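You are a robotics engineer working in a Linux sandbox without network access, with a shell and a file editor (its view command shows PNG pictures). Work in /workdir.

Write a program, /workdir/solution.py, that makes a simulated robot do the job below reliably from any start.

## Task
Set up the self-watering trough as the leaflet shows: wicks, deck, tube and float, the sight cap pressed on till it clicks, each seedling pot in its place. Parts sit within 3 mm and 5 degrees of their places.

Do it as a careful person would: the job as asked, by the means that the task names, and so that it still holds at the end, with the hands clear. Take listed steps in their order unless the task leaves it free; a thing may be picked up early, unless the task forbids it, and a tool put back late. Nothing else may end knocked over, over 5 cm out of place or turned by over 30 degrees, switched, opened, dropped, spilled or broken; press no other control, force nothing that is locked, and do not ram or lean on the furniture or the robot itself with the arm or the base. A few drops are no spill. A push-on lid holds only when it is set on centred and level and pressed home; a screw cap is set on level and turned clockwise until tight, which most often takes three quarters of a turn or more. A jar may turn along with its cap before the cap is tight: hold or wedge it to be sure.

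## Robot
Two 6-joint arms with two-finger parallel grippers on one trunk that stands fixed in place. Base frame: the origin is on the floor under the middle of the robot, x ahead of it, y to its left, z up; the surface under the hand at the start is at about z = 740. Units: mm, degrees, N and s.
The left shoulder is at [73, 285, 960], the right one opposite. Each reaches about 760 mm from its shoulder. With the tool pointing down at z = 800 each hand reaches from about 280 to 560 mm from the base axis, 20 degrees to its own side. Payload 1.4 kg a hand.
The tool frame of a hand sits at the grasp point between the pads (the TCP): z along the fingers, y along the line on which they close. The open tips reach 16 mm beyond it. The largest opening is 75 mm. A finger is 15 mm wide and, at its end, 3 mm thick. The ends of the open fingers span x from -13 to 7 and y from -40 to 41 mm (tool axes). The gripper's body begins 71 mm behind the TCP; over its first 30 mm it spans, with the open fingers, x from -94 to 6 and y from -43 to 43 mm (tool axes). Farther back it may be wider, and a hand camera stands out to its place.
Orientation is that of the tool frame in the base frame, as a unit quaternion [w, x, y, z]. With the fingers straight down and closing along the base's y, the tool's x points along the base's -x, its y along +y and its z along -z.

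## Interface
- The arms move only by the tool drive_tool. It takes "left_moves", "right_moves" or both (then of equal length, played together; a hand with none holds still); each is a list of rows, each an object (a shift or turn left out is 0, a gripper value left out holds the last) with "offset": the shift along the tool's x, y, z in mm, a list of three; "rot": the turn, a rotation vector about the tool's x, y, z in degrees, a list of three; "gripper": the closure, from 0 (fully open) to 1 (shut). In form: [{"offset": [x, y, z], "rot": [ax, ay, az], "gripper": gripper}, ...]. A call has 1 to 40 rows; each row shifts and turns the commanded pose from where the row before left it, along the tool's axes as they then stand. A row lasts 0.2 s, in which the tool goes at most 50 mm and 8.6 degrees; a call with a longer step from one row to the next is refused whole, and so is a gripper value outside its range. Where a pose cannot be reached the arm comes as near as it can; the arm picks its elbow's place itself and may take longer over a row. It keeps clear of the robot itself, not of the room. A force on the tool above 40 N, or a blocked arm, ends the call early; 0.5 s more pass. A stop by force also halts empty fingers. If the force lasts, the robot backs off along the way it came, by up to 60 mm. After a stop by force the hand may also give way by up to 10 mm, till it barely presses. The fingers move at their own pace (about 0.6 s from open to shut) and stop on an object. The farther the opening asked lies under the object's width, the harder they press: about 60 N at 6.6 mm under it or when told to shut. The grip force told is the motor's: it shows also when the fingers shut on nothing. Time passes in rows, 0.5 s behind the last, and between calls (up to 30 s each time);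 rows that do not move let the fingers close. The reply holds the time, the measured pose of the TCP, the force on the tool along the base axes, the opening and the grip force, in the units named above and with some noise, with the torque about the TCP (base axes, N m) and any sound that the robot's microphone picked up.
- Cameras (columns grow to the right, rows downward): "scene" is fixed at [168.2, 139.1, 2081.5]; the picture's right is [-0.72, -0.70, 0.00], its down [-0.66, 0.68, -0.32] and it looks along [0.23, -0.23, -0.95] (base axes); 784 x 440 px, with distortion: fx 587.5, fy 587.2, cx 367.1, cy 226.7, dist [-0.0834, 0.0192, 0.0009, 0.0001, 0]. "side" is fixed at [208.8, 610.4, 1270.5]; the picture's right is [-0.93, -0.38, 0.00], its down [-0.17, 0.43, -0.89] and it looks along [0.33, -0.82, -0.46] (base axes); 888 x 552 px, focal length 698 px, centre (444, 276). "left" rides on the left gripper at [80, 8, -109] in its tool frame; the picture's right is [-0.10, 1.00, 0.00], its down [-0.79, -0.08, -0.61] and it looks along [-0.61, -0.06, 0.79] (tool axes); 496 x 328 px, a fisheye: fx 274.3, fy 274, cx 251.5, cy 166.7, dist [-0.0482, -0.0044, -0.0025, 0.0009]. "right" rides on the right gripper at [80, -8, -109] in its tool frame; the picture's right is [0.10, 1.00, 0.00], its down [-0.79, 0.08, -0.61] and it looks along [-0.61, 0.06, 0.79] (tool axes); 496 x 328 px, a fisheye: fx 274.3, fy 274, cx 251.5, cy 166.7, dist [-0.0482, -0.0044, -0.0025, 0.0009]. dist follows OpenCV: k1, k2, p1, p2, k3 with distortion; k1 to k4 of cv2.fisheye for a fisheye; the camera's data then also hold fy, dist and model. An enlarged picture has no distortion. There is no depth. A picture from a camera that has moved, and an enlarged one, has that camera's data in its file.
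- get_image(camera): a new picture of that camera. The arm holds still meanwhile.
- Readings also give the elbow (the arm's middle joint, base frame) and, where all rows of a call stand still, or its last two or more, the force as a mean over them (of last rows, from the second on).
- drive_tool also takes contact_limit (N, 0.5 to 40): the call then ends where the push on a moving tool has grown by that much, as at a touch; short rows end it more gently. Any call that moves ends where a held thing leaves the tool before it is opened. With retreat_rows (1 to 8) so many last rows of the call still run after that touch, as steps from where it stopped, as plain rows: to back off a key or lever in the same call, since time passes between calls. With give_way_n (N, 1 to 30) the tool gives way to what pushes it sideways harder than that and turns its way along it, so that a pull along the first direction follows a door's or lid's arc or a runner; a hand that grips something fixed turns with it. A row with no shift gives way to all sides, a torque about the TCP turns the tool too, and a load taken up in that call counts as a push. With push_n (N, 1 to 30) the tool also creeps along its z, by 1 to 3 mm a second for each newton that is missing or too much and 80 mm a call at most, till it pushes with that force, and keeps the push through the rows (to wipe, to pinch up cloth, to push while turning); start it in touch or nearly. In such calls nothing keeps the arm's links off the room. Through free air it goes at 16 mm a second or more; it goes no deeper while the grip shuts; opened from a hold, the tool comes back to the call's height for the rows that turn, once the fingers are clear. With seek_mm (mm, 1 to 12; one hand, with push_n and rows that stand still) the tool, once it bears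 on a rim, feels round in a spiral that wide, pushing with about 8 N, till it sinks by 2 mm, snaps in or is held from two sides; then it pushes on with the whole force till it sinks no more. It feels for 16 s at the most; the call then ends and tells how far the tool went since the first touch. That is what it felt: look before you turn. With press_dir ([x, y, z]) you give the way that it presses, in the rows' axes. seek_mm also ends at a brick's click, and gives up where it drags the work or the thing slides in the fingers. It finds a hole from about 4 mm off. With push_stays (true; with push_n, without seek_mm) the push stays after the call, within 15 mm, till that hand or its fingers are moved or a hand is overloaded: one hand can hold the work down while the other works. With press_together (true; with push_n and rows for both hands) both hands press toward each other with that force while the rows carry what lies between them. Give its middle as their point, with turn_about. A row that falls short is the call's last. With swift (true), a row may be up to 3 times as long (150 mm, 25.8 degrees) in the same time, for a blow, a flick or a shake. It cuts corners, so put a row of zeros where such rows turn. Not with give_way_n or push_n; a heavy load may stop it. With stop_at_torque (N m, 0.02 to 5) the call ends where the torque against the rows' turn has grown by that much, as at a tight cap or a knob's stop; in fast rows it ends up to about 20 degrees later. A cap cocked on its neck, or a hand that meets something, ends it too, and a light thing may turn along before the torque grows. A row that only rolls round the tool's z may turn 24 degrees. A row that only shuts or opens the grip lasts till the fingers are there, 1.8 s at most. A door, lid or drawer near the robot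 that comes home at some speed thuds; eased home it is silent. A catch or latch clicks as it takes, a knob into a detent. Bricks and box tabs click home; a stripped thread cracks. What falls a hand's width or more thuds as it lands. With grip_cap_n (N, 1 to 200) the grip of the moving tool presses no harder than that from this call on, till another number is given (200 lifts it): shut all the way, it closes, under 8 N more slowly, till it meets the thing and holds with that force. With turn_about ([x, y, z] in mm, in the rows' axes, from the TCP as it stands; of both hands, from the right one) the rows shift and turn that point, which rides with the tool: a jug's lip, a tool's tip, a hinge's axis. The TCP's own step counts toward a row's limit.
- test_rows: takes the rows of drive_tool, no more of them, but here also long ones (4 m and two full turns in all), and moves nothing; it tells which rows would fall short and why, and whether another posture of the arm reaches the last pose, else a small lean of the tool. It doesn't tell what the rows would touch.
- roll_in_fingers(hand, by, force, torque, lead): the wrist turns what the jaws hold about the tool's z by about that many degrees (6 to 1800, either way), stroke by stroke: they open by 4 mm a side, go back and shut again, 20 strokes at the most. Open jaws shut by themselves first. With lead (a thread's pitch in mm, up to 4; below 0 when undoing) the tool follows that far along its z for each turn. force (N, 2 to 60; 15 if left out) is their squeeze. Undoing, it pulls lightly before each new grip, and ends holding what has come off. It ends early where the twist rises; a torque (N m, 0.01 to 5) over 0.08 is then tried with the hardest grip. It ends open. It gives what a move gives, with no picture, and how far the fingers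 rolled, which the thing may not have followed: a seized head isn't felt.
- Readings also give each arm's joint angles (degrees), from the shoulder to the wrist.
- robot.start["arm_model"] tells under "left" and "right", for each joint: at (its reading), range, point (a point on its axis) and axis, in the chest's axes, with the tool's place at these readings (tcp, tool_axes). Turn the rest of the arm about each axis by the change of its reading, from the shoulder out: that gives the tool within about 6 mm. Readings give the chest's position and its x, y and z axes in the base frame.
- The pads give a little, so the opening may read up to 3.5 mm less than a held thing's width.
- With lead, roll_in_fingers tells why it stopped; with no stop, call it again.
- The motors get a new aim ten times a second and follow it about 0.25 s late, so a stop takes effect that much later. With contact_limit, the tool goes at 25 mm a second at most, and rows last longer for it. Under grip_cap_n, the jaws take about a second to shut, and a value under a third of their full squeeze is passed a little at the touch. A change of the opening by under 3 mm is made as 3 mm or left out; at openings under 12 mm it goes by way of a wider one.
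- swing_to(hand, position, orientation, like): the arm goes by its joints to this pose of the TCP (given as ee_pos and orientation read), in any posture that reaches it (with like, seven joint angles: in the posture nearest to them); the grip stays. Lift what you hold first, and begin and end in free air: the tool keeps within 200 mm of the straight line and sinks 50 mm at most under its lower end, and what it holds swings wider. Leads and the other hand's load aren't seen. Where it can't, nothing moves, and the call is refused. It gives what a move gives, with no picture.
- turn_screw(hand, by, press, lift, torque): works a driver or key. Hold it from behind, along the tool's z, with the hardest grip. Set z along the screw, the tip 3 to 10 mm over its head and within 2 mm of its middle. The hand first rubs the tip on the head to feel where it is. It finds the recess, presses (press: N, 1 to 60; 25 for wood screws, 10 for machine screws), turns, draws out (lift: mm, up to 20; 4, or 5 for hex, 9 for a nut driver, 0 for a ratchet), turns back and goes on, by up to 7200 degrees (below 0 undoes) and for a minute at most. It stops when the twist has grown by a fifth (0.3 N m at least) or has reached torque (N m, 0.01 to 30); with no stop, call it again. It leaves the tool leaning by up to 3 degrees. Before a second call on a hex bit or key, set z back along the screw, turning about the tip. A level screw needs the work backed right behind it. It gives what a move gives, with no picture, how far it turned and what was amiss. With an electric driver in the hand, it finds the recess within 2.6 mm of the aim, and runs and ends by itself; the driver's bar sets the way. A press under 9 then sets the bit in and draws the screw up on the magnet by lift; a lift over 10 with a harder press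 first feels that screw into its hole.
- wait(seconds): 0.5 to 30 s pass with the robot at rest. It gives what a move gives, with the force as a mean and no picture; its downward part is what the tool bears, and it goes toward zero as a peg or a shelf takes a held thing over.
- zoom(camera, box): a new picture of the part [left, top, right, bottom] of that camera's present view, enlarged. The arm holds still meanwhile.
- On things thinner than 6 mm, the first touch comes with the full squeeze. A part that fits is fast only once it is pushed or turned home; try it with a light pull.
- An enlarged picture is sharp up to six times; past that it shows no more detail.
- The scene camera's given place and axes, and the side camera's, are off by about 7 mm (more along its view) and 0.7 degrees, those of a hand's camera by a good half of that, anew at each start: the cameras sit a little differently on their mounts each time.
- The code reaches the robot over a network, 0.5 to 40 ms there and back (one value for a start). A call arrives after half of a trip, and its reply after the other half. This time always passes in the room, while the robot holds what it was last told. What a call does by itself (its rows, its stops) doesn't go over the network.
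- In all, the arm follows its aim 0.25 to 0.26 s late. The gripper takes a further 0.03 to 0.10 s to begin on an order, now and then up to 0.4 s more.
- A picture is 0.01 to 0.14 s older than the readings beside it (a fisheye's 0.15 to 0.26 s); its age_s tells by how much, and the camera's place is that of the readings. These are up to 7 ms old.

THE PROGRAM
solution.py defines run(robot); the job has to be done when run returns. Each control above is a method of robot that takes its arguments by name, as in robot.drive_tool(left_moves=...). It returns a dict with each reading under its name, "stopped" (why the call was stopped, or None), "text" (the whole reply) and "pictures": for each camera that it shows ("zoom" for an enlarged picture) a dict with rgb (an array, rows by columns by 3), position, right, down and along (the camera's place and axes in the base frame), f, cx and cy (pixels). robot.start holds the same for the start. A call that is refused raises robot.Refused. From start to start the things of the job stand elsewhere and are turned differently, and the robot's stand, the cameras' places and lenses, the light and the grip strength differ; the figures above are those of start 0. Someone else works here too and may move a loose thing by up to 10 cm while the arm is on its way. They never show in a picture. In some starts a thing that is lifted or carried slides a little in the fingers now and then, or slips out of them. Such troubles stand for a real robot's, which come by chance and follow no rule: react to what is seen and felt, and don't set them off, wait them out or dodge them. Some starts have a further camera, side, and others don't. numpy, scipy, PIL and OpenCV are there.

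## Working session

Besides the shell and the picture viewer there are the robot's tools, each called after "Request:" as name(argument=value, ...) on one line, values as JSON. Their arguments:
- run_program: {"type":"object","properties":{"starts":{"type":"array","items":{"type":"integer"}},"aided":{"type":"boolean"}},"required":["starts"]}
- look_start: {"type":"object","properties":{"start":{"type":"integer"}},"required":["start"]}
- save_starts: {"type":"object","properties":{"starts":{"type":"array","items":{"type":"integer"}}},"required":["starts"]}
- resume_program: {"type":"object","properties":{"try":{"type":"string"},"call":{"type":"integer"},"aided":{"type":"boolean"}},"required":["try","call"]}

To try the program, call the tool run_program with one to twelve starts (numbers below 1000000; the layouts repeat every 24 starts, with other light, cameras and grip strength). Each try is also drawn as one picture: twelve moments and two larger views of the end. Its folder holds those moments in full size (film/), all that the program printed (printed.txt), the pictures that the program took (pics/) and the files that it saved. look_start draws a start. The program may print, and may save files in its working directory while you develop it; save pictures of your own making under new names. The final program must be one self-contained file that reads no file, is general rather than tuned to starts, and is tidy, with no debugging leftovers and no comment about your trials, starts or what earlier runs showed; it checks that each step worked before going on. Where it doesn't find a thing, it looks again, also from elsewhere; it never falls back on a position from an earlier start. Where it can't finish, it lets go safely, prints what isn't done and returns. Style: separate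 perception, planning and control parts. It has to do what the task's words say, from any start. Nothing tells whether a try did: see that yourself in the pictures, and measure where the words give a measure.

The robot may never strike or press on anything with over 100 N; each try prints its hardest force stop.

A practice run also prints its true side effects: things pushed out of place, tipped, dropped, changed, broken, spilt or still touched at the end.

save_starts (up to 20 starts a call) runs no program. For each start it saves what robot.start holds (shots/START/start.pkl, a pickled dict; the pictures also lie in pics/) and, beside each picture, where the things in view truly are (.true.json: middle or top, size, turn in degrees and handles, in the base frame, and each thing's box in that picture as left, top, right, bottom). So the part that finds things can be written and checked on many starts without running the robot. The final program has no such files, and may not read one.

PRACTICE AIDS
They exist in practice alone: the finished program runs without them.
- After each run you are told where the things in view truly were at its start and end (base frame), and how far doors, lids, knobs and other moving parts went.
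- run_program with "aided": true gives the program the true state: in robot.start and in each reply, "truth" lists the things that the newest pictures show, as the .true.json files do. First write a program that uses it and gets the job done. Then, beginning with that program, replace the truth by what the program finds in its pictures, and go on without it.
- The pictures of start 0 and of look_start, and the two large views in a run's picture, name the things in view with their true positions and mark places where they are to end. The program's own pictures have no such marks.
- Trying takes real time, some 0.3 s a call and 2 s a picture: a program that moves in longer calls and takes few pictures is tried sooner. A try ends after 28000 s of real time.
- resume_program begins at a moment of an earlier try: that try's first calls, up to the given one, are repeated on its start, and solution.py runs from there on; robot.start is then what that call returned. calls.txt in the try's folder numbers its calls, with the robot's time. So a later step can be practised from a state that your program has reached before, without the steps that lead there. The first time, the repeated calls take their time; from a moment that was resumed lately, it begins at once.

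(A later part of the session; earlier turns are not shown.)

View /workdir/v/a.png

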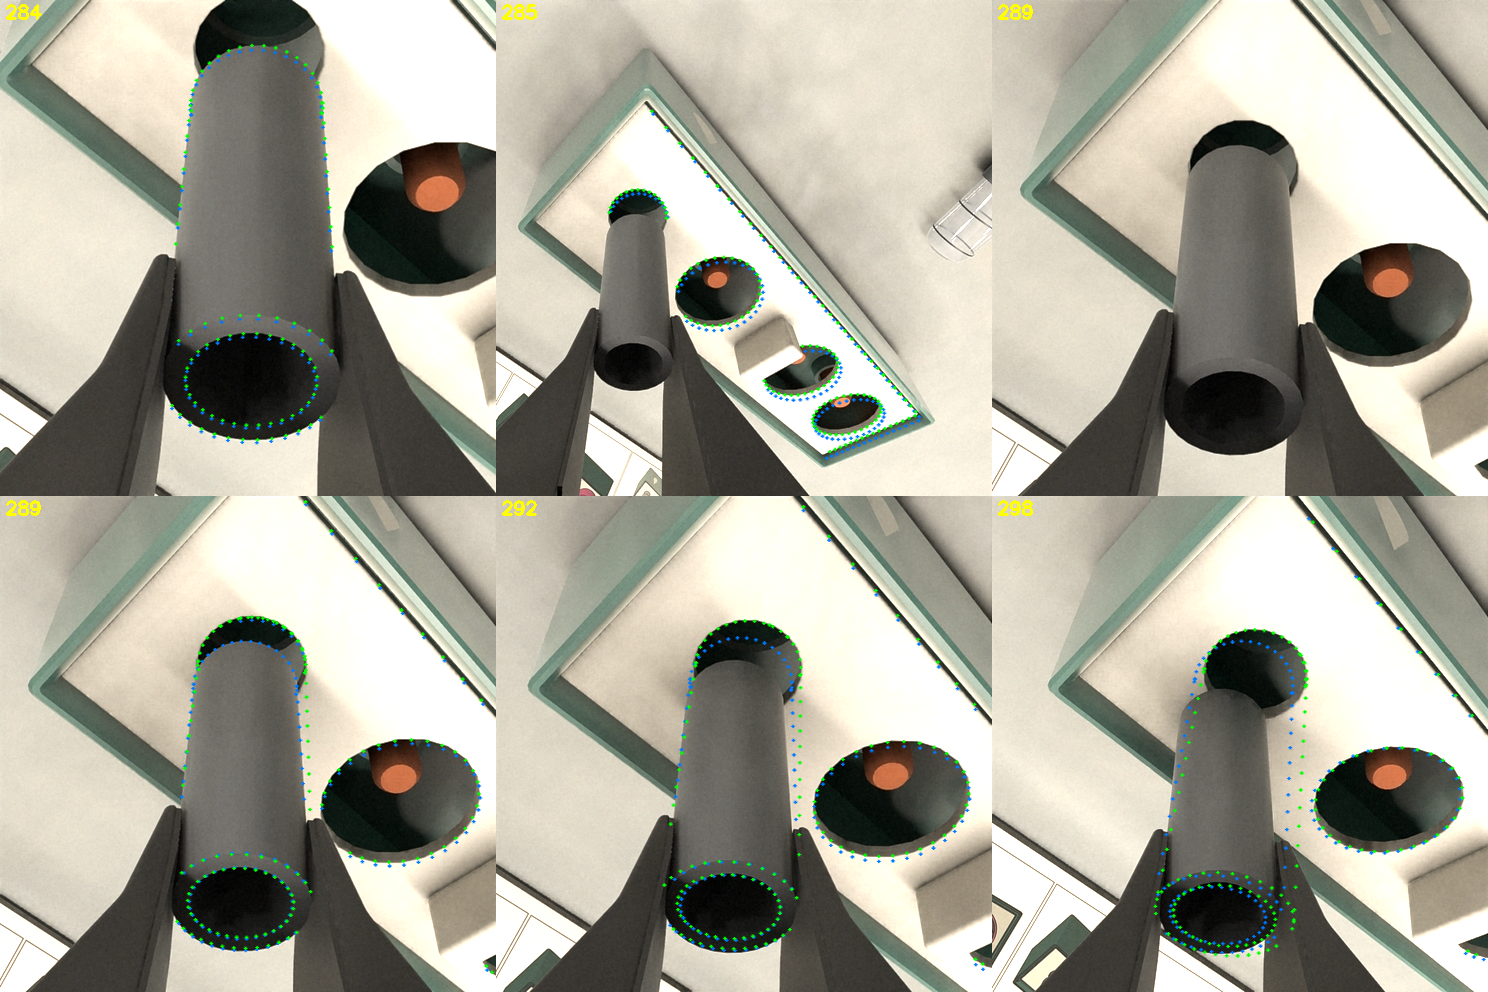

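```bash
cd /workdir; sed -n 10,45p runs/017*/out.txt | cut -c1-220; grep -n "^2[89][0-9]\|^ *2[89][0-9]" runs/017*/calls.txt | cut -c1-200 | head -24
```

```text
    settle 2 left [-0.1   0.14  0.62] 0.2 F [-0.5 -0.3 -1.3]
  m5 c279 tube/loose True n118 found 0.91 score 0.65 sur 1 d [-2.15 -1.2  -0.01] lean 0.3 at [ 267. -268.  740.]
    settle 1 left [-0.1  -0.14 -0.27] 0.2 F [-0.1 -0.1 -0.5]
    settle 0 left [-0.1  -0.14 -0.27] 0.2 F [-0.1 -0.1 -0.5]
   take c282 -> None gap 23.1 slip [ 0.69 -0.    0.19 -0.01  0.15 -9.99]
CHECKPOINT 282 deliver
    settle 0 left [ 0.11 -0.53 -0.92] 0.2 F [ 0.8 -0.1  0.1]
insert [c283 296s] az 40 tilt 7 at [ 538. -304.  885.] drop 0 gap 23.1
  m6 c284 tube/held True n98 found 0.86 score 0.63 sur 1 d [-0.81 -0.7   0.33] lean 0.1 at [ 541. -304.  818.]
  m7 c285 deck/seated True n148 found 1.00 score 0.85 sur 8 d [ 0.56  0.16 -4.65] lean 0.3 at [ 539. -205.  795.]
    settle 3 left [-0.84 -0.46 -2.3 ] 0.3 F [-0.8 -0.2 -0.2]
  m8 c289 deck/seated True n50 found 1.00 score 0.86 sur 2 d [ 0.03  0.09 -1.85] lean 0.2 at [ 539. -205.  795.]
  m9 c289 tube/held True n100 found 0.71 score 0.51 sur 507 d [-6.22 -4.17  2.89] lean 3.9 at [ 536. -307.  809.]
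   look_in c289 -> None rel [-4.12 -3.83 55.22] off 5.86 lean 3.7
    settle 2 left [-0.34  0.15  0.06] 0.3 F [0.3 0.6 0.1]
  m10 c292 deck/seated True n45 found 0.98 score 0.84 sur 2 d [-0.14  0.16 -2.27] lean 0.1 at [ 539. -205.  795.]
  m11 c292 tube/held True n102 found 0.58 score 0.42 sur 276 d [-5.05 -2.8   2.24] lean 2.7 at [ 537. -306.  806.]
   look_in c292 -> None rel [-3.59 -2.95 52.59] off 4.82 lean 2.6
    settle 1 left [-0.63 -0.14  0.27] 0.2 F [2.  0.  0.7]
  m12 c294 deck/seated True n44 found 0.98 score 0.83 sur 1 d [-0.06  1.17 -1.45] lean 0.1 at [ 539. -205.  795.]
  m13 c294 tube/held True n108 found 0.44 score 0.35 sur 232 d [-5.24 -2.15  3.01] lean 2.6 at [ 536. -306.  806.]
   look_in c294 -> None rel [-3.76 -3.   52.37] off 4.94 lean 2.8
    settle 3 left [ 0.73  0.75 -1.65] 0.2 F [-2.4  0.1  0.2]
  m14 c298 deck/seated True n47 found 1.00 score 0.85 sur 3 d [-0.04  1.82 -2.01] lean 0.1 at [ 539. -205.  795.]
  m15 c298 tube/held True n113 found 0.51 score 0.37 sur 194 d [-5.98 -2.02  4.55] lean 1.1 at [ 535. -308.  810.]
   look_in c298 -> None rel [-5.69 -4.87 56.77] off 7.60 lean 1.1
   lower c299 -> False to 39.6 w0 rel [-1.06  0.27 55.51] off 1.00 lean 0.3 F [-0.1 -0.2 10.3]
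  m16 c300 deck/seated True n59 found 1.00 score 0.86 sur 4 d [-0.36  1.   -2.2 ] lean 0.1 at [ 539. -205.  795.]
  m17 c300 tube/held True n116 found 0.41 score 0.31 sur 597 d [-7.15 -5.21  1.84] lean 6.6 at [ 534. -309.  813.]
   look_in c300 -> None rel [-6.79 -5.96 59.14] off 9.13 lean 6.3
   lower c302 -> False to 38.6 w2.0 rel [-2.2  -0.56 53.95] off 2.26 lean 0.6 F [-4.4 -0.3  7.5]
  m18 c303 deck/seated True n56 found 1.00 score 0.86 sur 4 d [ 0.32  1.19 -2.62] lean 0.0 at [ 540. -204.  795.]
  m19 c303 tube/held True n118 found 0.52 score 0.38 sur 376 d [-5.18 -3.73  0.16] lean 3.9 at [ 534. -308.  810.]
   look_in c303 -> None rel [-6.79 -5.37 56.5 ] off 8.69 lean 3.7
    settle 3 left [-5.6  -4.82 -3.64] 1.9 F [-5.5  0.2  7. ]
  m20 c308 deck/seated True n62 found 0.98 score 0.84 sur 4 d [ 0.65 -0.33 -2.79] lean 0.3 at [ 540. -204.  795.]
280:280 319.9 s drive_tool
281:281 321.3 s drive_tool
282:282 322.6 s drive_tool
283:283 326.9 s drive_tool
284:284 326.9 s zoom
285:285 327.1 s zoom
286:286 328.3 s drive_tool
287:287 329.3 s drive_tool
288:288 330.2 s drive_tool
289:289 330.3 s zoom
290:290 331.4 s drive_tool
291:291 332.4 s drive_tool
292:292 332.4 s zoom
293:293 333.5 s drive_tool
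294:294 333.6 s zoom
295:295 334.7 s drive_tool
296:296 335.8 s drive_tool
297:297 336.7 s drive_tool
298:298 336.7 s zoom
299:299 339.4 s drive_tool
```

```bash
cd /workdir; for d in runs/009* runs/011* runs/013*; do echo $d $(stat -c %y $d/printed.txt | cut -c12-19) $(wc -l < $d/calls.txt) $(grep -c zoom $d/calls.txt) $(tail -1 $d/out.txt 2>/dev/null| cut -c1-60); done; ls runs/009_start2 runs/013_start5
cat > dev/t10.py <<'E'
from vm import *
for m in meas('017'):
    if m['kind']=='tube' and m['call'] in (284,289,292,294,298,300,303):
        v=getview('017',m['call']); cov=m['cov']+np.diag([1e-4]*3+[1e-8]*3)
        f=refine_pose(v,TUBE.shape,m['T'],m['T'],np.linalg.inv(cov),scr(m))
        g=fit_shape(v,TUBE.shape,m['T'],m['cov'],scr(m))
        print(m['call'],f.found,f.score,twist_between(m['T'],f.pose),'|',g.found,g.score)
E
cd dev; OMP_NUM_THREADS=1 python3 t10.py
```

```text
runs/009_start10 18:19:26 27 10 park True [-80.1 -4.6 94.7 75.4 0. -0.6] None
runs/009_start11 18:20:19 27 10 park True [-80. -4.9 95.5 75.2 0.3 -0.6] None
runs/009_start12 18:19:57 27 10 park True [-79.8 -4.8 95. 75. 0.1 0.1] None
runs/009_start13 18:19:53 27 10 park True [-79.8 -4.8 94.9 75.1 0.3 0.2] None
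runs/009_start14 18:20:25 27 10 park True [-80.2 -5.8 95.2 75.1 0.2 -0.6] None
runs/009_start2 18:20:25 27 10 park True [-79.8 -5.1 95.5 74.7 0. -0.5] None
runs/009_start3 18:19:26 27 10 park True [-80.1 -4.7 95.1 75.1 0.2 0.1] None
runs/009_start4 18:19:27 27 10 park True [-79.7 -4.9 95.6 74.7 0.4 -0.2] None
runs/009_start5 18:19:55 27 10 park True [-79.8 -4.9 95.1 75.4 0.4 0.5] None
runs/009_start7 18:20:26 27 10 park True [-79.8 -4.7 94.8 75.2 0. 0. ] None
runs/009_start8 18:19:24 27 10 park True [-79.8 -4.7 94.8 75.1 0.1 0.2] None
runs/009_start9 18:19:50 27 10 park True [-79.8 -5. 95.3 75. 0.1 0.4] None
runs/011_start0 18:26:11 99 35 park True [79.9 -4.9 95.7 74.6 -0. -0.1] None
runs/011_start3 18:26:11 79 29 park True [79.6 -5. 95.3 74.9 -0.3 -0.4] None
runs/013_start3 19:39:14 121 0 chest axes: [[1.0, 0.0, 0.0], [0.0, 1.0, 0.0], [0.0, 0.0, 1.
runs/013_start5 19:39:14 121 0 chest axes: [[1.0, 0.0, 0.0], [0.0, 1.0, 0.0], [0.0, 0.0, 1.
runs/009_start2:
calls.txt
data.pkl
film
film.png
out.txt
pics
printed.txt
solution.py

runs/013_start5:
calls.txt
data.pkl
film
film.png
out.txt
pics
printed.txt
solution.py
284 0.8571428571428571 0.6293606158405982 [-1.06 -0.2   0.32 -0.    0.   -0.  ] | 0.8571428571428571 0.6296183611887346
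289 0.8469387755102041 0.6167814115783365 [-0.21  0.04  0.26  0.    0.    0.  ] | 0.71 0.5129798114484174
292 0.5858585858585859 0.38962068609911443 [ 1.44 -0.06  0.25  0.   -0.02  0.  ] | 0.5784313725490197 0.42328811685864165
294 0.44761904761904764 0.32017853224913406 [ 0.89 -0.62  1.34 -0.01 -0.03  0.  ] | 0.4351851851851852 0.3536894242071817
298 0.34545454545454546 0.2240637778251713 [ 0.43  0.09  0.47  0.01 -0.02  0.01] | 0.5132743362831859 0.36670239693449286
300 0.4434782608695652 0.30331417562612406 [-0.78 -0.36  0.89 -0.   -0.01  0.  ] | 0.41379310344827586 0.31064383175578875
303 0.45689655172413796 0.3167267191717947 [ 1.09  0.01  0.01 -0.   -0.02  0.  ] | 0.5169491525423728 0.37721203953139004
```

```bash
cd /workdir; python3 - <<'E'
import re
def sub(p,a,b):
    s=open(p).read(); assert s.count(a)==1,(p,a,s.count(a)); open(p,'w').write(s.replace(a,b))
sub('src/c_edges.py',"""    if spread < 1.5:
        return [T]
""","""    if spread < 1.5:
        return []
""")
sub('src/c_edges.py',"""    starts = search_poses(view, shape, T, root, screens, np.random.default_rng(0))
""","""    starts = [T] + search_poses(view, shape, T, root, screens, np.random.default_rng(0))
""")
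s=open('src/e_teyes.py').read()
a=s.index("        samples = Samples(view, thing.kind.shape, T, screens)"); b=s.index("    def check_ends")
s=s[:a]+'''        if len(Samples(view, thing.kind.shape, T, screens)) < 14:
            return None
        best = moved = None
        for share, enough in ((0.05, 0.75), (1, 0.6), (12, 1)):
            shaken = share * thing.shake()
            fit = fit_shape(view, thing.kind.shape, T, 1.5 * covariance + shaken, screens)
            if fit and fit.count >= 14 and (not best or fit.score > best.score + 0.04):
                best, moved = fit.blurred(variances(0.08, 0.08)), shaken
            if best and best.found >= enough:
                break
        surprising = best and best.surprise(T, covariance) > 20
        if not best or best.found < thing.kind.evidence + 0.1 * surprising:
            return False
        thing.doubt(moved * surprising)
        self.belief.update(hand.camera, thing, best)
        return True

'''+s[b:]
open('src/e_teyes.py','w').write(s)
sub('src/h_hand.py',"""    def open(self, gap):""","""    def push(self, force, seconds, **options):
        \"\"\"Bears straight down with a force; tells whether something clicked.\"\"\"
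        way = self.aim[:3, :3].T @ unit((self.tool.told_for(shifted(self.pose, -10 * UP)) - self.tool.told)[:3, 3])
        self.send([self.aim] * int(seconds / 0.2), push_n=force, press_dir=way.tolist(), **options)
        self.aim, self.lead = self.tool.told, Lead()
        return "click" in self.reply["text"].lower()

    def open(self, gap):""")
sub('src/i_handle.py',"""        raise NotImplementedError
""","""        self.align(hand, seat, 13)
        for force, options in ((8, dict(seek_mm=3)), (14, {}), (22, {}), (30, {})):
            clicked = hand.push(force, 3, **options)
            self.look_in(hand, seat)
            if clicked:
                return
""")
sub('dev/log.py',"'left joints','right joints'))","'left joints','right joints','stops so far'))")
sub('dev/log.py',"""    f=_fit(view,shape,T,cov,screens); _S['last']=(view,shape,T,cov,screens,f); return f""","""    f=_fit(view,shape,T,cov,screens); l=_S.get('last')
    if not l or not l[-1] or (f and f.count>=14 and f.score>l[-1].score+0.04): _S['last']=(view,shape,T,cov,screens,f)
    return f""")
sub('dev/log.py',"""_trace(Handler,'inspect'""","""_trace(Hand,'push',None,lambda s,f,t,**k:f"{f} {k} at {s.pose[:3,3]} F {s.force}")
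_trace(Handler,'inspect'""")
E
python3 dev/build.py dev/log.py; cd dev; cat sv4.py; (time OMP_NUM_THREADS=1 python3 sv4.py 0 1 2 3 4 5 6 7 8 9 10 11 > /tmp/a.txt) 2>&1 | grep real & OMP_NUM_THREADS=1 python3 sv4.py 12 13 14 15 16 17 18 19 20 21 22 23 > /tmp/b.txt; wait; cat /tmp/a.txt /tmp/b.txt | cut -c1-250
```

```text
from sv import *
import time
KN={'watering trough':TROUGH,'trough leaflet':LEAFLET,'pot deck':DECK,'parts block':BLOCK,'level float':FLOAT,'pink seedling pot':POTS['pink'],'yellow seedling pot':POTS['yellow'],'blue seedling pot':POTS['blue'],'level tube':TUBE,'clay wick':WICK,'sight cap':CAP}
def arms_of(D): 
    st=D['start']; return [Arm(st['arm_model'][s],np.array(st['chest position'])) for s in('left','right')]
def joints(arm,q):
    T,p,_=arm.chain(np.array(q,float)); return np.vstack([p[:5],T[:3,3]])
if __name__=='__main__':
  for s in map(int,sys.argv[1:]):
    t0=time.time(); D=load(s); v=plan_view([View(t) for t in D['tiles']]); B=Bench(); eye=Node(B.belief,None,v.told,variances((7,7,12),0.7))
    S=B.survey(eye,v,[joints(a,q) for a,q in zip(arms_of(D),D['q'])]); C=Clutter(S); tr=truth(s); out=[]
    for t in B.things:
        Ts=[truth_pose(x) for x in tr if KN.get(x['name']) is t.kind]
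        if t.state=='lost': out.append(t.kind.name+' LOST'); continue
        if not Ts or t.kind is LEAFLET: continue
        T=min(Ts,key=lambda T:np.linalg.norm((T-t.pose)[:3,3])); d=(t.pose-T)[:3,3]
        if t.kind is TROUGH: d0=d; out.append(f'off {d0}')
        a=angle_between(T[:3,2],t.pose[:3,2]) if t.kind.round else angle_between(T[:3,0],t.pose[:3,0])
        if t.kind is BLOCK: a=min(a,180-a)
        if np.linalg.norm(d-d0)>7 or a>4: out.append(f'{t.kind.name} {d-d0} {a:.0f}')
    print(s,'; '.join(out),f'[{time.time()-t0:.0f}]',flush=True)
    pickle.dump(dict(poses=[(t.state,t.pose) for t in B.things],clutter=C.__dict__,off=d0),open(f'/workdir/cache/sv{s}.pkl','wb'))
    im=v.rgb[:,:,::-1].copy(); uu,vv=np.meshgrid(np.arange(v.size[0]),np.arange(v.size[1])); 
    X=np.stack([CORNER[0]+uu*PIXEL,CORNER[1]-vv*PIXEL,0*uu+TABLE+30],-1); m=(C.distance(X.reshape(-1,3))==0).reshape(uu.shape)
    im[m]=im[m]//2+np.array([0,0,120],np.uint8); m=~C.on_table(X)&~m; im[m]=im[m]//2+np.array([120,0,0],np.uint8)
    for t in B.standing():
        cv2.polylines(im,[cv2.convexHull(np.rint(S.pixels(apply(t.pose,t.kind.corners()))).astype(np.int32))],True,(0,255,255),2)
    cv2.imwrite(f'/tmp/sv{s}.png',cv2.resize(im,None,fx=.36,fy=.36,interpolation=cv2.INTER_AREA))
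real	7m41.399s
0 off [-10.41   2.27  -0.03] [39]
1 off [-0.67  1.28 -0.03] [40]
2 off [ 7.37  3.58 -0.12] [37]
3 off [-1.35  1.26 -0.07] [40]
4 off [-0.53  3.95 -0.03] [43]
5 off [ 0.99  8.42 -0.13] [34]
6 off [ 3.94  1.78 -0.06] [35]
7 off [ 0.59 -4.75 -0.09] [35]
8 off [14.24 -6.54 -0.04] [40]
9 off [ 1.49 -2.77 -0.05]; leaflet LOST [38]
10 off [-15.88  -2.64  -0.05] [39]
11 off [-1.51  3.9  -0.09] [38]
12 off [ 4.22  7.11 -0.13] [40]
13 off [13.31 11.58 -0.06]; leaflet LOST; sight cap [397.84 -21.14  -0.87] 103 [34]
14 off [ 7.3   8.69 -0.09] [39]
15 off [-11.37   2.19  -0.11] [41]
16 off [  3.22 -11.3   -0.02] [42]
17 off [ 18.93 -15.    -0.12] [38]
18 off [12.77 -4.42 -0.02] [36]
19 off [-6.59  2.5  -0.04] [40]
20 off [-5.45 -3.79 -0.13] [39]
21 off [-4.09 -2.39 -0.12] [39]
22 off [ -4.07 -12.11  -0.04] [31]
23 off [7.86 0.75 0.05] [35]
```

Request:
run_program(starts=[0,3,5,6])

```text
start 0: the program ran to its end; ended at 423 s after 284 calls; force stops 0; side effects: none; picture: runs/018_start0/film.png
truly, at the start (base frame, mm): watering trough middle [565.0, -209.0, 771.0], turned 99.0 degrees; clay wick middle [480.0, -399.0, 758.0], turned 22.0 degrees; clay wick middle [291.0, -140.0, 758.0], turned -75.0 degrees; clay wick middle [305.0, -390.0, 758.0], turned 104.0 degrees; pot deck middle [433.0, 70.0, 754.0], turned -140.0 degrees; level tube middle [456.0, -248.0, 775.0], turned -76.0 degrees; level float middle [358.0, -213.0, 789.0], turned -90.0 degrees; pink seedling pot middle [286.0, -218.0, 787.0], turned -53.0 degrees; yellow seedling pot middle [540.0, -454.0, 787.0], turned -31.0 degrees; blue seedling pot middle [455.0, -121.0, 787.0], turned -169.0 degrees; sight cap middle [434.0, -324.0, 755.0], turned -20.0 degrees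; parts block middle [358.0, -170.0, 748.0], turned -90.0 degrees; filter screen middle [438.0, -615.0, 757.0], turned -90.0 degrees; valve wheel middle [348.0, -665.0, 753.0], turned -90.0 degrees; filter bowl middle [533.0, -630.0, 767.0], turned -90.0 degrees; address label middle [463.0, 340.0, 815.0], turned -90.0 degrees
truly, at the end (base frame, mm): watering trough middle [565.0, -208.0, 771.0], turned 99.0 degrees; clay wick middle [580.0, -305.0, 766.0], turned 38.0 degrees; clay wick middle [571.0, -248.0, 766.0], turned -117.0 degrees; clay wick middle [559.0, -169.0, 766.0], turned 169.0 degrees; pot deck middle [565.0, -208.0, 804.0], turned 99.0 degrees; level tube middle [550.0, -111.0, 783.0], turned -66.0 degrees; level float middle [552.0, -109.0, 792.0], turned -107.0 degrees; pink seedling pot middle [580.0, -305.0, 812.0], turned -173.0 degrees; yellow seedling pot middle [572.0, -246.0, 812.0], turned -61.0 degrees; blue seedling pot middle [560.0, -169.0, 812.0], turned -121.0 degrees; sight cap middle [534.0, -136.0, 819.0], turned 147.0 degrees; plant carton back bottom flap middle [332.0, 570.0, 751.0], turned to 0.0 degrees (shut 90.0, open 0.0); valve wheel middle [348.0, -665.0, 753.0], turned -90.0 degrees; plant carton right bottom flap middle [336.0, 535.0, 744.0], turned to -0.0 degrees (shut 90.0, open 0.0); pressure gauge middle [358.0, -750.0, 755.0], turned -65.0 degrees; plant carton left bottom flap middle [336.0, 755.0, 748.0], turned to 0.0 degrees (shut 90.0, open 0.0)
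truly, parts that move: plant carton back bottom flap turns from 90 (shut) to 0 (open) degrees: 0 at the start, 0 to 0 on the way, 0 at the end; plant carton right bottom flap turns from 90 (shut) to 0 (open) degrees: -0 at the start, -0 to -0 on the way, -0 at the end; plant carton left bottom flap turns from 90 (shut) to 0 (open) degrees: 0 at the start, 0 to 0 on the way, 0 at the end; plant carton back wall turns from 90 (shut) to 0 (open) degrees: 178 at the start, 178 to 178 on the way, 178 at the end
the sight cap doesn't sit right

start 3: the program ran to its end; ended at 482 s after 317 calls; force stops 1, the hardest at 44 N; side effects: none; picture: runs/018_start3/film.png
truly, at the start (base frame, mm): watering trough middle [536.0, -190.0, 771.0], turned -88.0 degrees; clay wick middle [386.0, -249.0, 758.0], turned -36.0 degrees; clay wick middle [439.0, -251.0, 758.0], turned -81.0 degrees; clay wick middle [422.0, -218.0, 758.0], turned -65.0 degrees; pot deck middle [559.0, 136.0, 754.0], turned 141.0 degrees; level tube middle [266.0, -261.0, 775.0], turned 39.0 degrees; level float middle [334.0, -137.0, 789.0], turned -82.0 degrees; pink seedling pot middle [502.0, -426.0, 787.0], turned -95.0 degrees; yellow seedling pot middle [419.0, -472.0, 787.0], turned 170.0 degrees; blue seedling pot middle [388.0, -312.0, 787.0], turned -120.0 degrees; sight cap middle [419.0, -150.0, 755.0], turned 22.0 degrees; parts block middle [329.0, -94.0, 748.0], turned -82.0 degrees; filter screen middle [438.0, -565.0, 757.0], turned -90.0 degrees; valve wheel middle [348.0, -615.0, 753.0], turned -90.0 degrees; filter bowl middle [533.0, -580.0, 767.0], turned -90.0 degrees
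truly, at the end (base frame, mm): watering trough middle [536.0, -189.0, 771.0], turned -88.0 degrees; clay wick middle [533.0, -91.0, 766.0], turned -84.0 degrees; clay wick middle [535.0, -149.0, 766.0], turned -82.0 degrees; clay wick middle [538.0, -230.0, 766.0], turned -64.0 degrees; pot deck middle [535.0, -190.0, 804.0], turned -88.0 degrees; level tube middle [540.0, -287.0, 783.0], turned 47.0 degrees; level float middle [541.0, -288.0, 792.0], turned -95.0 degrees; pink seedling pot middle [532.0, -91.0, 812.0], turned -15.0 degrees; yellow seedling pot middle [535.0, -150.0, 812.0], turned -100.0 degrees; blue seedling pot middle [538.0, -230.0, 812.0], turned -60.0 degrees; sight cap middle [550.0, -289.0, 838.0], turned -134.0 degrees; valve wheel middle [348.0, -615.0, 753.0], turned -90.0 degrees; plant carton back bottom flap middle [332.0, 620.0, 751.0], turned to 0.0 degrees (shut 90.0, open 0.0); plant carton right bottom flap middle [336.0, 585.0, 744.0], turned to -0.0 degrees (shut 90.0, open 0.0); pressure gauge middle [358.0, -700.0, 755.0], turned -65.0 degrees; filter screen middle [438.0, -565.0, 757.0], turned -90.0 degrees
truly, parts that move: plant carton back bottom flap turns from 90 (shut) to 0 (open) degrees: 0 at the start, 0 to 0 on the way, 0 at the end; plant carton right bottom flap turns from 90 (shut) to 0 (open) degrees: -0 at the start, -0 to -0 on the way, -0 at the end; plant carton back wall turns from 90 (shut) to 0 (open) degrees: 178 at the start, 178 to 178 on the way, 178 at the end
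the sight cap doesn't sit right

start 5: the program ran to its end; ended at 406 s after 272 calls; force stops 1, the hardest at 42 N; side effects: none; picture: runs/018_start5/film.png
truly, at the start (base frame, mm): watering trough middle [492.0, -89.0, 771.0], turned 91.0 degrees; clay wick middle [360.0, -334.0, 758.0], turned 29.0 degrees; clay wick middle [600.0, -108.0, 758.0], turned -74.0 degrees; clay wick middle [465.0, -322.0, 758.0], turned 50.0 degrees; pot deck middle [403.0, 181.0, 754.0], turned 140.0 degrees; level tube middle [470.0, -411.0, 775.0], turned 95.0 degrees; level float middle [275.0, -111.0, 789.0], turned -96.0 degrees; pink seedling pot middle [278.0, -390.0, 787.0], turned 141.0 degrees; yellow seedling pot middle [371.0, -397.0, 787.0], turned -145.0 degrees; blue seedling pot middle [368.0, -126.0, 787.0], turned -124.0 degrees; sight cap middle [380.0, -36.0, 755.0], turned 133.0 degrees; parts block middle [280.0, -68.0, 748.0], turned -96.0 degrees; address label middle [413.0, 390.0, 815.0], turned -90.0 degrees; filter screen middle [388.0, -565.0, 757.0], turned -90.0 degrees; label feeder middle [439.0, 390.0, 777.0], turned -90.0 degrees; valve wheel middle [298.0, -615.0, 753.0], turned -90.0 degrees
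truly, at the end (base frame, mm): watering trough middle [492.0, -89.0, 771.0], turned 91.0 degrees; clay wick middle [491.0, -48.0, 766.0], turned -31.0 degrees; clay wick middle [495.0, -186.0, 766.0], turned -85.0 degrees; clay wick middle [493.0, -128.0, 766.0], turned 70.0 degrees; pot deck middle [493.0, -88.0, 804.0], turned 91.0 degrees; level tube middle [489.0, 9.0, 783.0], turned 136.0 degrees; level float middle [490.0, 10.0, 792.0], turned -69.0 degrees; pink seedling pot middle [496.0, -185.0, 812.0], turned 120.0 degrees; yellow seedling pot middle [493.0, -127.0, 812.0], turned -174.0 degrees; blue seedling pot middle [493.0, -49.0, 812.0], turned -94.0 degrees; sight cap middle [496.0, 16.0, 838.0], turned -139.0 degrees; plant carton back bottom flap middle [282.0, 620.0, 751.0], turned to 0.0 degrees (shut 90.0, open 0.0); plant carton right bottom flap middle [286.0, 585.0, 744.0], turned to -0.0 degrees (shut 90.0, open 0.0); valve wheel middle [298.0, -615.0, 753.0], turned -90.0 degrees; pressure gauge middle [308.0, -700.0, 755.0], turned -65.0 degrees; plant carton back wall middle [376.0, 620.0, 751.0], turned to 178.0 degrees (shut 90.0, open 0.0)
truly, parts that move: plant carton back bottom flap turns from 90 (shut) to 0 (open) degrees: 0 at the start, 0 to 0 on the way, 0 at the end; plant carton right bottom flap turns from 90 (shut) to 0 (open) degrees: -0 at the start, -0 to -0 on the way, -0 at the end; plant carton back wall turns from 90 (shut) to 0 (open) degrees: 178 at the start, 178 to 178 on the way, 178 at the end; plant carton right wall turns from 90 (shut) to 0 (open) degrees: 2 at the start, 2 to 2 on the way, 2 at the end

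start 6: the program ran to its end; ended at 466 s after 319 calls; force stops 0; side effects: none; picture: runs/018_start6/film.png
truly, at the start (base frame, mm): watering trough middle [666.0, 240.0, 771.0], turned 103.0 degrees; clay wick middle [387.0, 462.0, 758.0], turned 103.0 degrees; clay wick middle [406.0, 417.0, 758.0], turned 111.0 degrees; clay wick middle [443.0, 173.0, 758.0], turned 122.0 degrees; pot deck middle [590.0, 607.0, 754.0], turned -140.0 degrees; level tube middle [466.0, 45.0, 775.0], turned 31.0 degrees; level float middle [471.0, 289.0, 789.0], turned -86.0 degrees; pink seedling pot middle [547.0, 237.0, 787.0], turned -89.0 degrees; yellow seedling pot middle [659.0, 7.0, 787.0], turned -138.0 degrees; blue seedling pot middle [389.0, 207.0, 787.0], turned -79.0 degrees; sight cap middle [538.0, 127.0, 755.0], turned -5.0 degrees; parts block middle [468.0, 331.0, 748.0], turned -86.0 degrees; valve wheel middle [448.0, -165.0, 753.0], turned -90.0 degrees; filter screen middle [538.0, -115.0, 757.0], turned -90.0 degrees; pressure gauge middle [458.0, -250.0, 755.0], turned -65.0 degrees; filter bowl middle [633.0, -130.0, 767.0], turned -90.0 degrees
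truly, at the end (base frame, mm): watering trough middle [671.0, 243.0, 771.0], turned 100.0 degrees; clay wick middle [678.0, 204.0, 766.0], turned 80.0 degrees; clay wick middle [663.0, 282.0, 766.0], turned 88.0 degrees; clay wick middle [689.0, 147.0, 766.0], turned 58.0 degrees; pot deck middle [670.0, 242.0, 804.0], turned 100.0 degrees; level tube middle [653.0, 339.0, 783.0], turned 85.0 degrees; level float middle [652.0, 340.0, 792.0], turned -60.0 degrees; pink seedling pot middle [689.0, 147.0, 812.0], turned -50.0 degrees; yellow seedling pot middle [678.0, 204.0, 812.0], turned -158.0 degrees; blue seedling pot middle [663.0, 283.0, 812.0], turned -51.0 degrees; sight cap middle [739.0, 329.0, 755.0], turned -86.0 degrees
the sight cap doesn't sit right
```

```bash
cd /workdir; for s in 0 3 5; do echo == $s; awk '/take .*sight cap/{n=NR} {a[NR]=$0} END{for(i=n;i<=NR;i++){print a[i]; if(a[i]~/inspect/)break}}' runs/018_start$s/out.txt | cut -c1-420; tail -1 runs/018_start$s/out.txt; done
```

```text
== 0
take [c181 349s] sight cap right az -61 tilt -38 at [ 325. -357.  764.] w 26.5 play 7.0
  m84 c183 sight cap/loose True n115 found 0.95 score 0.67 sur 0 d [-1.15  0.35  0.27] lean 0.3 at [ 309. -327.  757.]
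    settle 1 left [-0.05  0.14  0.21] 0.2 F [0.4 0.8 0. ]
    settle 1 left [0.78 0.26 0.94] 0.3 F [ 0.   1.  -0.8]
  m85 c186 sight cap/loose True n115 found 0.97 score 0.69 sur 1 d [-0.58 -0.38 -0.74] lean 0.1 at [ 309. -327.  757.]
    settle 0 left [-0.37 -1.09 -0.47] 0.3 F [ 0.   1.  -0.8]
    settle 0 left [-0.37 -1.09 -0.47] 0.3 F [ 0.   1.  -0.8]
   take c188 -> None gap 25.7 slip [-0.14  0.    0.23  0.   -0.23 -0.04]
CHECKPOINT 188 deliver
    settle 0 left [0.87 1.37 0.96] 0.4 F [-0.5 -0.4 -0.2]
insert [c189 363s] az 30 tilt 55 at [ 538. -116.  879.] drop 0 gap 25.7
  m86 c190 sight cap/held True n103 found 0.98 score 0.77 sur 0 d [-0.03 -0.07 -0.14] lean 0.2 at [ 545. -112.  844.]
  m87 c191 deck/seated True n56 found 1.00 score 0.84 sur 1 d [1.81 2.97 1.24] lean 0.6 at [ 563. -206.  791.]
    settle 3 left [-0.48  0.15 -0.2 ] 0.2 F [ 0.1  0.2 -0.2]
  m88 c195 tube/seated True n42 found 0.88 score 0.62 sur 1 d [ 2.2  -0.1   0.82] lean 0.4 at [ 546. -109.  748.]
  m89 c195 sight cap/held True n103 found 0.97 score 0.76 sur 0 d [ 0.02  0.01 -0.02] lean 0.0 at [ 546. -111.  838.]
   look_in c195 -> None rel [-0.63 -0.84 29.53] off 0.79 lean 0.5
   lower c196 -> True to 22 w0 rel [-0.01  0.51 22.06] off 0.70 lean 0.1 F [ 0.2 -1.3  0.1]
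CHECKPOINT 196 press
    settle 1 left [-0.18 -0.63  1.11] 0.2 F [-0.4 -0.2  1.1]
  m- c198 tube/seated None
  m90 c198 sight cap/held True n64 found 1.00 score 0.87 sur 0 d [-0.07 -0.01 -0.01] lean 0.0 at [ 547. -110.  820.]
   look_in c198 -> None rel [ 0.39  0.14 11.25] off 0.49 lean 0.1
   TEXT 199 ['the right tool went since the first touch: [1.1, 0.6, -0.1]']
   push c199 -> False 8 {'seek_mm': 3} at [ 549.81 -112.57  851.9 ] F [-7.7 -2.4  9.5]
  m91 c200 tube/seated True n42 found 0.57 score 0.39 sur 6 d [-1.67 -3.62  0.85] lean 0.3 at [ 545. -110.  749.]
  m92 c200 sight cap/held True n72 found 1.00 score 0.83 sur 3 d [-0.37 -0.23 -0.03] lean 0.8 at [ 561. -104.  818.]
   look_in c200 -> None rel [15.52  6.58  9.33] off 16.91 lean 7.1
   push c201 -> False 14 {} at [ 564.91 -107.87  854.86] F [-3.9 -1.3 11.1]
  m93 c202 tube/seated True n36 found 0.72 score 0.54 sur 16 d [1.61 4.71 5.04] lean 0.6 at [ 545. -110.  749.]
  m94 c202 sight cap/held True n74 found 0.85 score 0.68 sur 14 d [-1.03 -0.56 -0.09] lean 2.1 at [ 578. -105.  818.]
   look_in c202 -> None rel [32.58  4.74  8.75] off 32.87 lean 12.2
   STOP 203 stopped in row 15 (right hand): the arm was blocked; the commanded pose is now the measured one
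   TEXT 203 ['stopped in row 15 (right hand): the arm was blocked; the commanded pose is now the measured one']
   push c203 -> False 22 {} at [ 594.18 -103.56  868.72] F [-3.7 -1.2  2.8]
  m95 c204 tube/seated False n42 found 0.21 score 0.18 sur 10 d [2.59 1.69 6.42] lean 1.2 at [ 545. -110.  749.]
  m96 c204 sight cap/held True n103 found 0.42 score 0.35 sur 4 d [-0.32 -0.16  0.22] lean 0.8 at [617. -95. 842.]
   look_in c204 -> None rel [71.44 15.67 33.24] off 72.96 lean 29.6
   push c205 -> False 30 {} at [ 607.95 -100.83  848.74] F [-1.3 -2.1  8.6]
  m- c206 tube/seated None
  m- c206 sight cap/held None
   look_in c206 -> None rel [89.46 19.29 17.62] off 91.42 lean 39.7
release [c206 433s] F [-1.3 -2.1  8.6]
   SHORT 208 p_force: 0.0
right_joint angles: [17.6, 52.0, 0.0, 114.2, -76.0, 80.7, -5.0]
right_elbow: [276.9, -230.9, 1122.9]
right joints allow a turn about the tool's z of: [120.0, -110.0]
chest position: [-0.3, 0.0, 960.1]
chest axes: [[1.0, 0.0, 0.0001], [0.0, 1.0, 0.0], [-0.0001, 0.0, 1.0]]
stops so far: 1
   SHORT 209 right_grasp_force: 0.1
right_joint angles: [21.6, 63.9, 0.0, 30.5, 77.5, 91.1, 1.0]
right_elbow: [299.1, -205.2, 1076.0]
right joints allow a turn about the tool's z of: [120.0, -120.0]
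chest position: [-0.2, 0.0, 960.1]
chest axes: [[1.0, 0.0, 0.0], [0.0, 1.0, 0.0], [0.0, 0.0, 1.0]]
stops so far: 1
    settle 1 left [5.9  2.51 9.81] 1.7 F [ 2.5  0.4 -0.3]
  m97 c213 deck/seated True n52 found 0.96 score 0.72 sur 1 d [-0.46  1.37 -0.11] lean 0.4 at [ 562. -206.  791.]
  m- c213 tube/seated None
  m98 c213 sight cap/seated False n83 found 0.25 score 0.18 sur 65 d [-0.72 -0.76 -7.07] lean 6.7 at [ 545. -110.  809.]
!! the sight cap doesn't sit right
   inspect c213 -> None sight cap rel [0. 0. 0.] off 0.00 lean 0.0
END 284 555 s, cpu 70
== 3
take [c209 390s] sight cap right az 90 tilt -33 at [ 403. -117.  764.] w 26.5 play 7.0
  m94 c211 sight cap/loose True n117 found 0.93 score 0.67 sur 1 d [0.1  0.11 1.23] lean 0.2 at [ 404. -150.  757.]
    settle 1 left [-0.21  0.07  0.94] 0.1 F [-0.9 -2.3  0.4]
    settle 1 left [-0.58  0.58  0.04] 0.1 F [-1.  -0.1  0.2]
  m95 c214 sight cap/loose True n117 found 0.95 score 0.70 sur 0 d [0.12 0.26 0.74] lean 0.1 at [ 404. -150.  757.]
    settle 1 left [-0.22 -1.02  0.14] 0.2 F [-1.7 -0.9 -0.7]
    settle 0 left [-0.22 -1.02  0.14] 0.2 F [-1.7 -0.9 -0.7]
   take c217 -> None gap 25.8 slip [-1.09  0.    0.3  -0.   -0.02  0.2 ]
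CHECKPOINT 217 deliver
    settle 0 left [0.32 0.35 1.33] 0.5 F [ 2.   0.3 -0.8]
insert [c218 406s] az -20 tilt 60 at [ 532. -299.  877.] drop 0 gap 25.8
  m96 c219 sight cap/held True n107 found 0.94 score 0.79 sur 1 d [-0.34  0.17 -1.  ] lean 0.6 at [ 538. -302.  843.]
  m97 c220 deck/seated True n96 found 0.99 score 0.84 sur 2 d [ 0.39 -2.39  0.85] lean 0.4 at [ 537. -203.  790.]
    settle 1 left [-0.36 -0.46 -1.49] 0.3 F [ 1.5  0.2 -0.2]
  m98 c222 tube/seated True n47 found 0.98 score 0.71 sur 1 d [ 1.24 -0.53 -0.32] lean 0.2 at [ 538. -302.  748.]
  m99 c222 sight cap/held True n105 found 0.94 score 0.78 sur 0 d [ 0.   -0.    0.02] lean 0.1 at [ 538. -301.  840.]
   look_in c222 -> None rel [-0.33  0.96 32.24] off 0.95 lean 0.1
   lower c223 -> True to 22 w0 rel [ 0.16  0.1  21.52] off 0.25 lean 0.2 F [-0.2  0.8  0.8]
CHECKPOINT 223 press
    settle 1 left [-0.16 -0.62  0.67] 0.1 F [-0.1  0.7  0.3]
  m- c225 tube/seated None
  m100 c225 sight cap/held True n78 found 0.97 score 0.80 sur 0 d [0.04 0.04 0.07] lean 0.3 at [ 538. -301.  820.]
   look_in c225 -> None rel [ 0.14  0.23 11.93] off 0.28 lean 0.1
   TEXT 226 ['the right tool went since the first touch: [-0.1, 0.7, -1.0]']
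   push c226 -> False 8 {'seek_mm': 3} at [ 537.47 -295.66  849.19] F [-6.4 -0.5 12.5]
  m101 c227 tube/seated True n17 found 0.71 score 0.48 sur 19 d [8.29 8.92 7.9 ] lean 2.5 at [ 539. -301.  748.]
  m102 c227 sight cap/held True n60 found 0.93 score 0.79 sur 34 d [-1.44  0.48  0.21] lean 2.5 at [ 542. -305.  809.]
   look_in c227 -> None rel [ 4.18 -4.73  1.  ] off 6.31 lean 6.9
   push c228 -> False 14 {} at [ 538.63 -301.06  845.14] F [-8.2 -0.4 13.4]
  m103 c229 tube/seated True n31 found 0.94 score 0.71 sur 7 d [5.23 3.11 4.88] lean 2.0 at [ 539. -301.  748.]
  m104 c229 sight cap/held True n37 found 1.00 score 0.75 sur 89 d [-1.96  0.54  0.77] lean 3.7 at [ 546. -306.  809.]
   look_in c229 -> None rel [ 8.06 -5.34  1.09] off 9.68 lean 6.0
   push c230 -> False 22 {} at [ 551.12 -302.36  841.  ] F [-8.9 -1.6 18.6]
  m- c231 tube/seated None
  m105 c231 sight cap/held True n30 found 1.00 score 0.84 sur 720 d [-7.26  3.35  2.04] lean 18.8 at [ 558. -301.  813.]
   look_in c231 -> None rel [20.23 -0.79  5.31] off 20.30 lean 9.3
   push c232 -> False 30 {} at [ 555.69 -304.75  822.33] F [-4.3 -3.6 33. ]
  m- c233 tube/seated None
  m- c233 sight cap/held None
   look_in c233 -> None rel [ 27.22  -2.96 -12.76] off 27.24 lean 11.3
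release [c233 474s] F [-4.3 -3.6 33. ]
   STOP 234 stopped in row 1 (right hand): the force on the tool passed its limit at 44 N (the readings are from after the stop); the commanded pose is now the measured one
   TEXT 234 ['stopped in row 1 (right hand): the force on the tool passed its limit at 44 N (the readings are from after the stop); the commanded pose is now the measured one']
    settle 1 left [-0.91 -0.31 -3.02] 0.4 F [-1.1 -0.4 -0.8]
  m106 c238 deck/seated True n61 found 0.93 score 0.80 sur 2 d [-3.38 -3.03 -1.71] lean 0.6 at [ 537. -202.  790.]
  m- c238 tube/seated None
  m107 c238 sight cap/seated False n95 found 0.25 score 0.19 sur 26 d [-1.45  0.65 -5.09] lean 2.9 at [ 538. -301.  808.]
!! the sight cap doesn't sit right
   inspect c238 -> None sight cap rel [0. 0. 0.] off 0.00 lean 0.0
END 317 593 s, cpu 71
== 5
take [c169 320s] sight cap right az 134 tilt -27 at [376. -26. 765.] w 26.5 play 7.0
  m76 c171 sight cap/loose True n117 found 0.91 score 0.64 sur 0 d [-0.09  0.53  0.15] lean 0.2 at [398. -50. 757.]
    settle 1 left [-0.64  0.47 -1.93] 0.2 F [-0.8 -0.2 -0.4]
    settle 1 left [ 0.33 -0.37 -0.08] 0.4 F [ 0.2 -0.3  0.7]
  m77 c174 sight cap/loose True n133 found 0.89 score 0.63 sur 3 d [-0.8   0.56  0.86] lean 0.6 at [398. -50. 758.]
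    settle 1 left [ 0.17 -0.62  0.42] 0.2 F [ 0.3  0.2 -0.4]
    settle 0 left [ 0.17 -0.62  0.42] 0.2 F [ 0.3  0.2 -0.4]
   take c177 -> None gap 26.6 slip [ 0.24 -0.   -0.48 -0.   -0.21  0.21]
CHECKPOINT 177 deliver
    settle 0 left [-1.28  1.56 -1.69] 0.6 F [0.7 0.1 0.2]
insert [c178 335s] az 31 tilt 65 at [484.  10. 880.] drop 0 gap 26.6
  m78 c179 sight cap/held True n147 found 0.99 score 0.79 sur 7 d [-1.41 -0.56  2.54] lean 1.5 at [492.  14. 849.]
  m79 c180 deck/seated True n49 found 1.00 score 0.85 sur 1 d [ 0.3   0.62 -0.9 ] lean 0.5 at [496. -82. 791.]
    settle 3 left [0.23 0.06 0.29] 0.1 F [ 0.5  0.4 -0.5]
  m80 c184 tube/seated True n46 found 0.89 score 0.64 sur 1 d [-0.4   2.07  0.04] lean 0.3 at [492.  16. 748.]
  m81 c184 sight cap/held True n135 found 0.99 score 0.79 sur 0 d [-0.03  0.04  0.07] lean 0.2 at [492.  15. 837.]
   look_in c184 -> None rel [ 0.69 -1.57 29.56] off 1.76 lean 0.2
   lower c185 -> True to 22 w0 rel [-1.78  0.18 21.51] off 1.72 lean 0.2 F [ 1.4  0.4 -0.3]
CHECKPOINT 185 press
    settle 1 left [ 0.7   0.08 -0.91] 0.4 F [0.2 0.8 0. ]
  m- c187 tube/seated None
  m82 c187 sight cap/held True n84 found 0.94 score 0.79 sur 0 d [0.46 0.25 0.17] lean 0.7 at [491.  16. 820.]
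   look_in c187 -> None rel [ 0.02  0.25 12.49] off 0.25 lean 0.3
   TEXT 188 ['the right tool went since the first touch: [-0.2, 0.4, -1.6]']
   push c188 -> False 8 {'seek_mm': 3} at [487.27  17.32 845.4 ] F [-3.2 -2.3 11.6]
  m83 c189 tube/seated True n23 found 0.74 score 0.54 sur 9 d [-0.34  6.79  5.74] lean 1.2 at [491.  16. 748.]
  m84 c189 sight cap/held True n36 found 1.00 score 0.82 sur 42 d [-1.12 -0.8   0.78] lean 3.9 at [501.  20. 811.]
   look_in c189 -> None rel [10.03  3.05  3.58] off 10.50 lean 9.5
   STOP 190 stopped in row 15 (right hand): the arm was blocked; the commanded pose is now the measured one
   TEXT 190 ['stopped in row 15 (right hand): the arm was blocked; the commanded pose is now the measured one']
   push c190 -> False 14 {} at [493.75  20.16 851.2 ] F [-0.5 -0.5 -0.6]
  m- c191 tube/seated None
  m85 c191 sight cap/held True n57 found 0.96 score 0.75 sur 1220 d [-8.26 -5.03 -0.94] lean 17.7 at [501.  25. 824.]
   look_in c191 -> None rel [ 9.76  8.22 15.94] off 12.81 lean 1.8
   push c192 -> False 22 {} at [493.87  20.65 843.17] F [-15.5 -10.7  24.5]
  m- c193 tube/seated None
  m86 c193 sight cap/held True n20 found 1.00 score 0.81 sur 0 d [-0.21 -0.14  0.1 ] lean 0.6 at [502.  26. 816.]
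   look_in c193 -> None rel [11.15  9.82  8.59] off 14.88 lean 3.9
   STOP 194 stopped in row 4 (right hand): the force on the tool passed its limit at 42 N (the readings are from after the stop); the commanded pose is now the measured one
   TEXT 194 ['stopped in row 4 (right hand): the force on the tool passed its limit at 42 N (the readings are from after the stop); the commanded pose is now the measured one']
   push c194 -> False 30 {} at [493.45  20.62 846.57] F [-2.5 -0.5  3.6]
  m- c195 tube/seated None
  m87 c195 sight cap/held True n26 found 1.00 score 0.81 sur 4 d [-0.54 -0.25  0.08] lean 1.4 at [502.  26. 820.]
   look_in c195 -> None rel [10.72  9.26 12.35] off 14.20 lean 4.1
release [c195 397s] F [-2.5 -0.5  3.6]
    settle 0 left [ 3.47 -0.08  0.12] 0.7 F [-1.1 -0.6 -0.9]
  m88 c199 deck/seated True n69 found 0.93 score 0.75 sur 1 d [-1.39 -1.53 -0.02] lean 0.1 at [496. -82. 791.]
  m- c199 tube/seated None
  m89 c199 sight cap/seated True n73 found 0.47 score 0.30 sur 12 d [1.73 0.64 1.48] lean 1.9 at [493.  17. 809.]
   inspect c199 -> None sight cap rel [1.67 0.69 0.98] off 1.81 lean 1.8
END 272 502 s, cpu 57
```

```bash
cd /workdir/dev; cat > vm2.py <<'E'
from vm import *
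ims=[]
for a in sys.argv[1:]:
    run,c=a.split(':'); raw=c.endswith('r'); c=int(c.rstrip('r')); v=getview(run,c); im=draw(v,[],gain=1.3)
    for m in meas(run):
        if m['call']==c and not raw:
            for T,col in((m['T'],(255,120,0)),(m['fit'],(0,255,0))):
                if T is not None:
                    for p in Samples(v,KINDS[m['kind']].shape,T,scr(m)).pixels: cv2.circle(im,tuple(np.round(p*16).astype(int)),18,col,-1,cv2.LINE_AA,4)
    cv2.putText(im,a,(5,18),0,0.6,(0,0,255),2); ims.append(im)
grid(ims,min(3,len(ims)))
E
OMP_NUM_THREADS=1 python3 vm2.py 018_start3:222r 018_start3:225r 018_start3:227r 018_start3:229r 018_start0:200r 018_start5:199r
```

```text
(no output)
```

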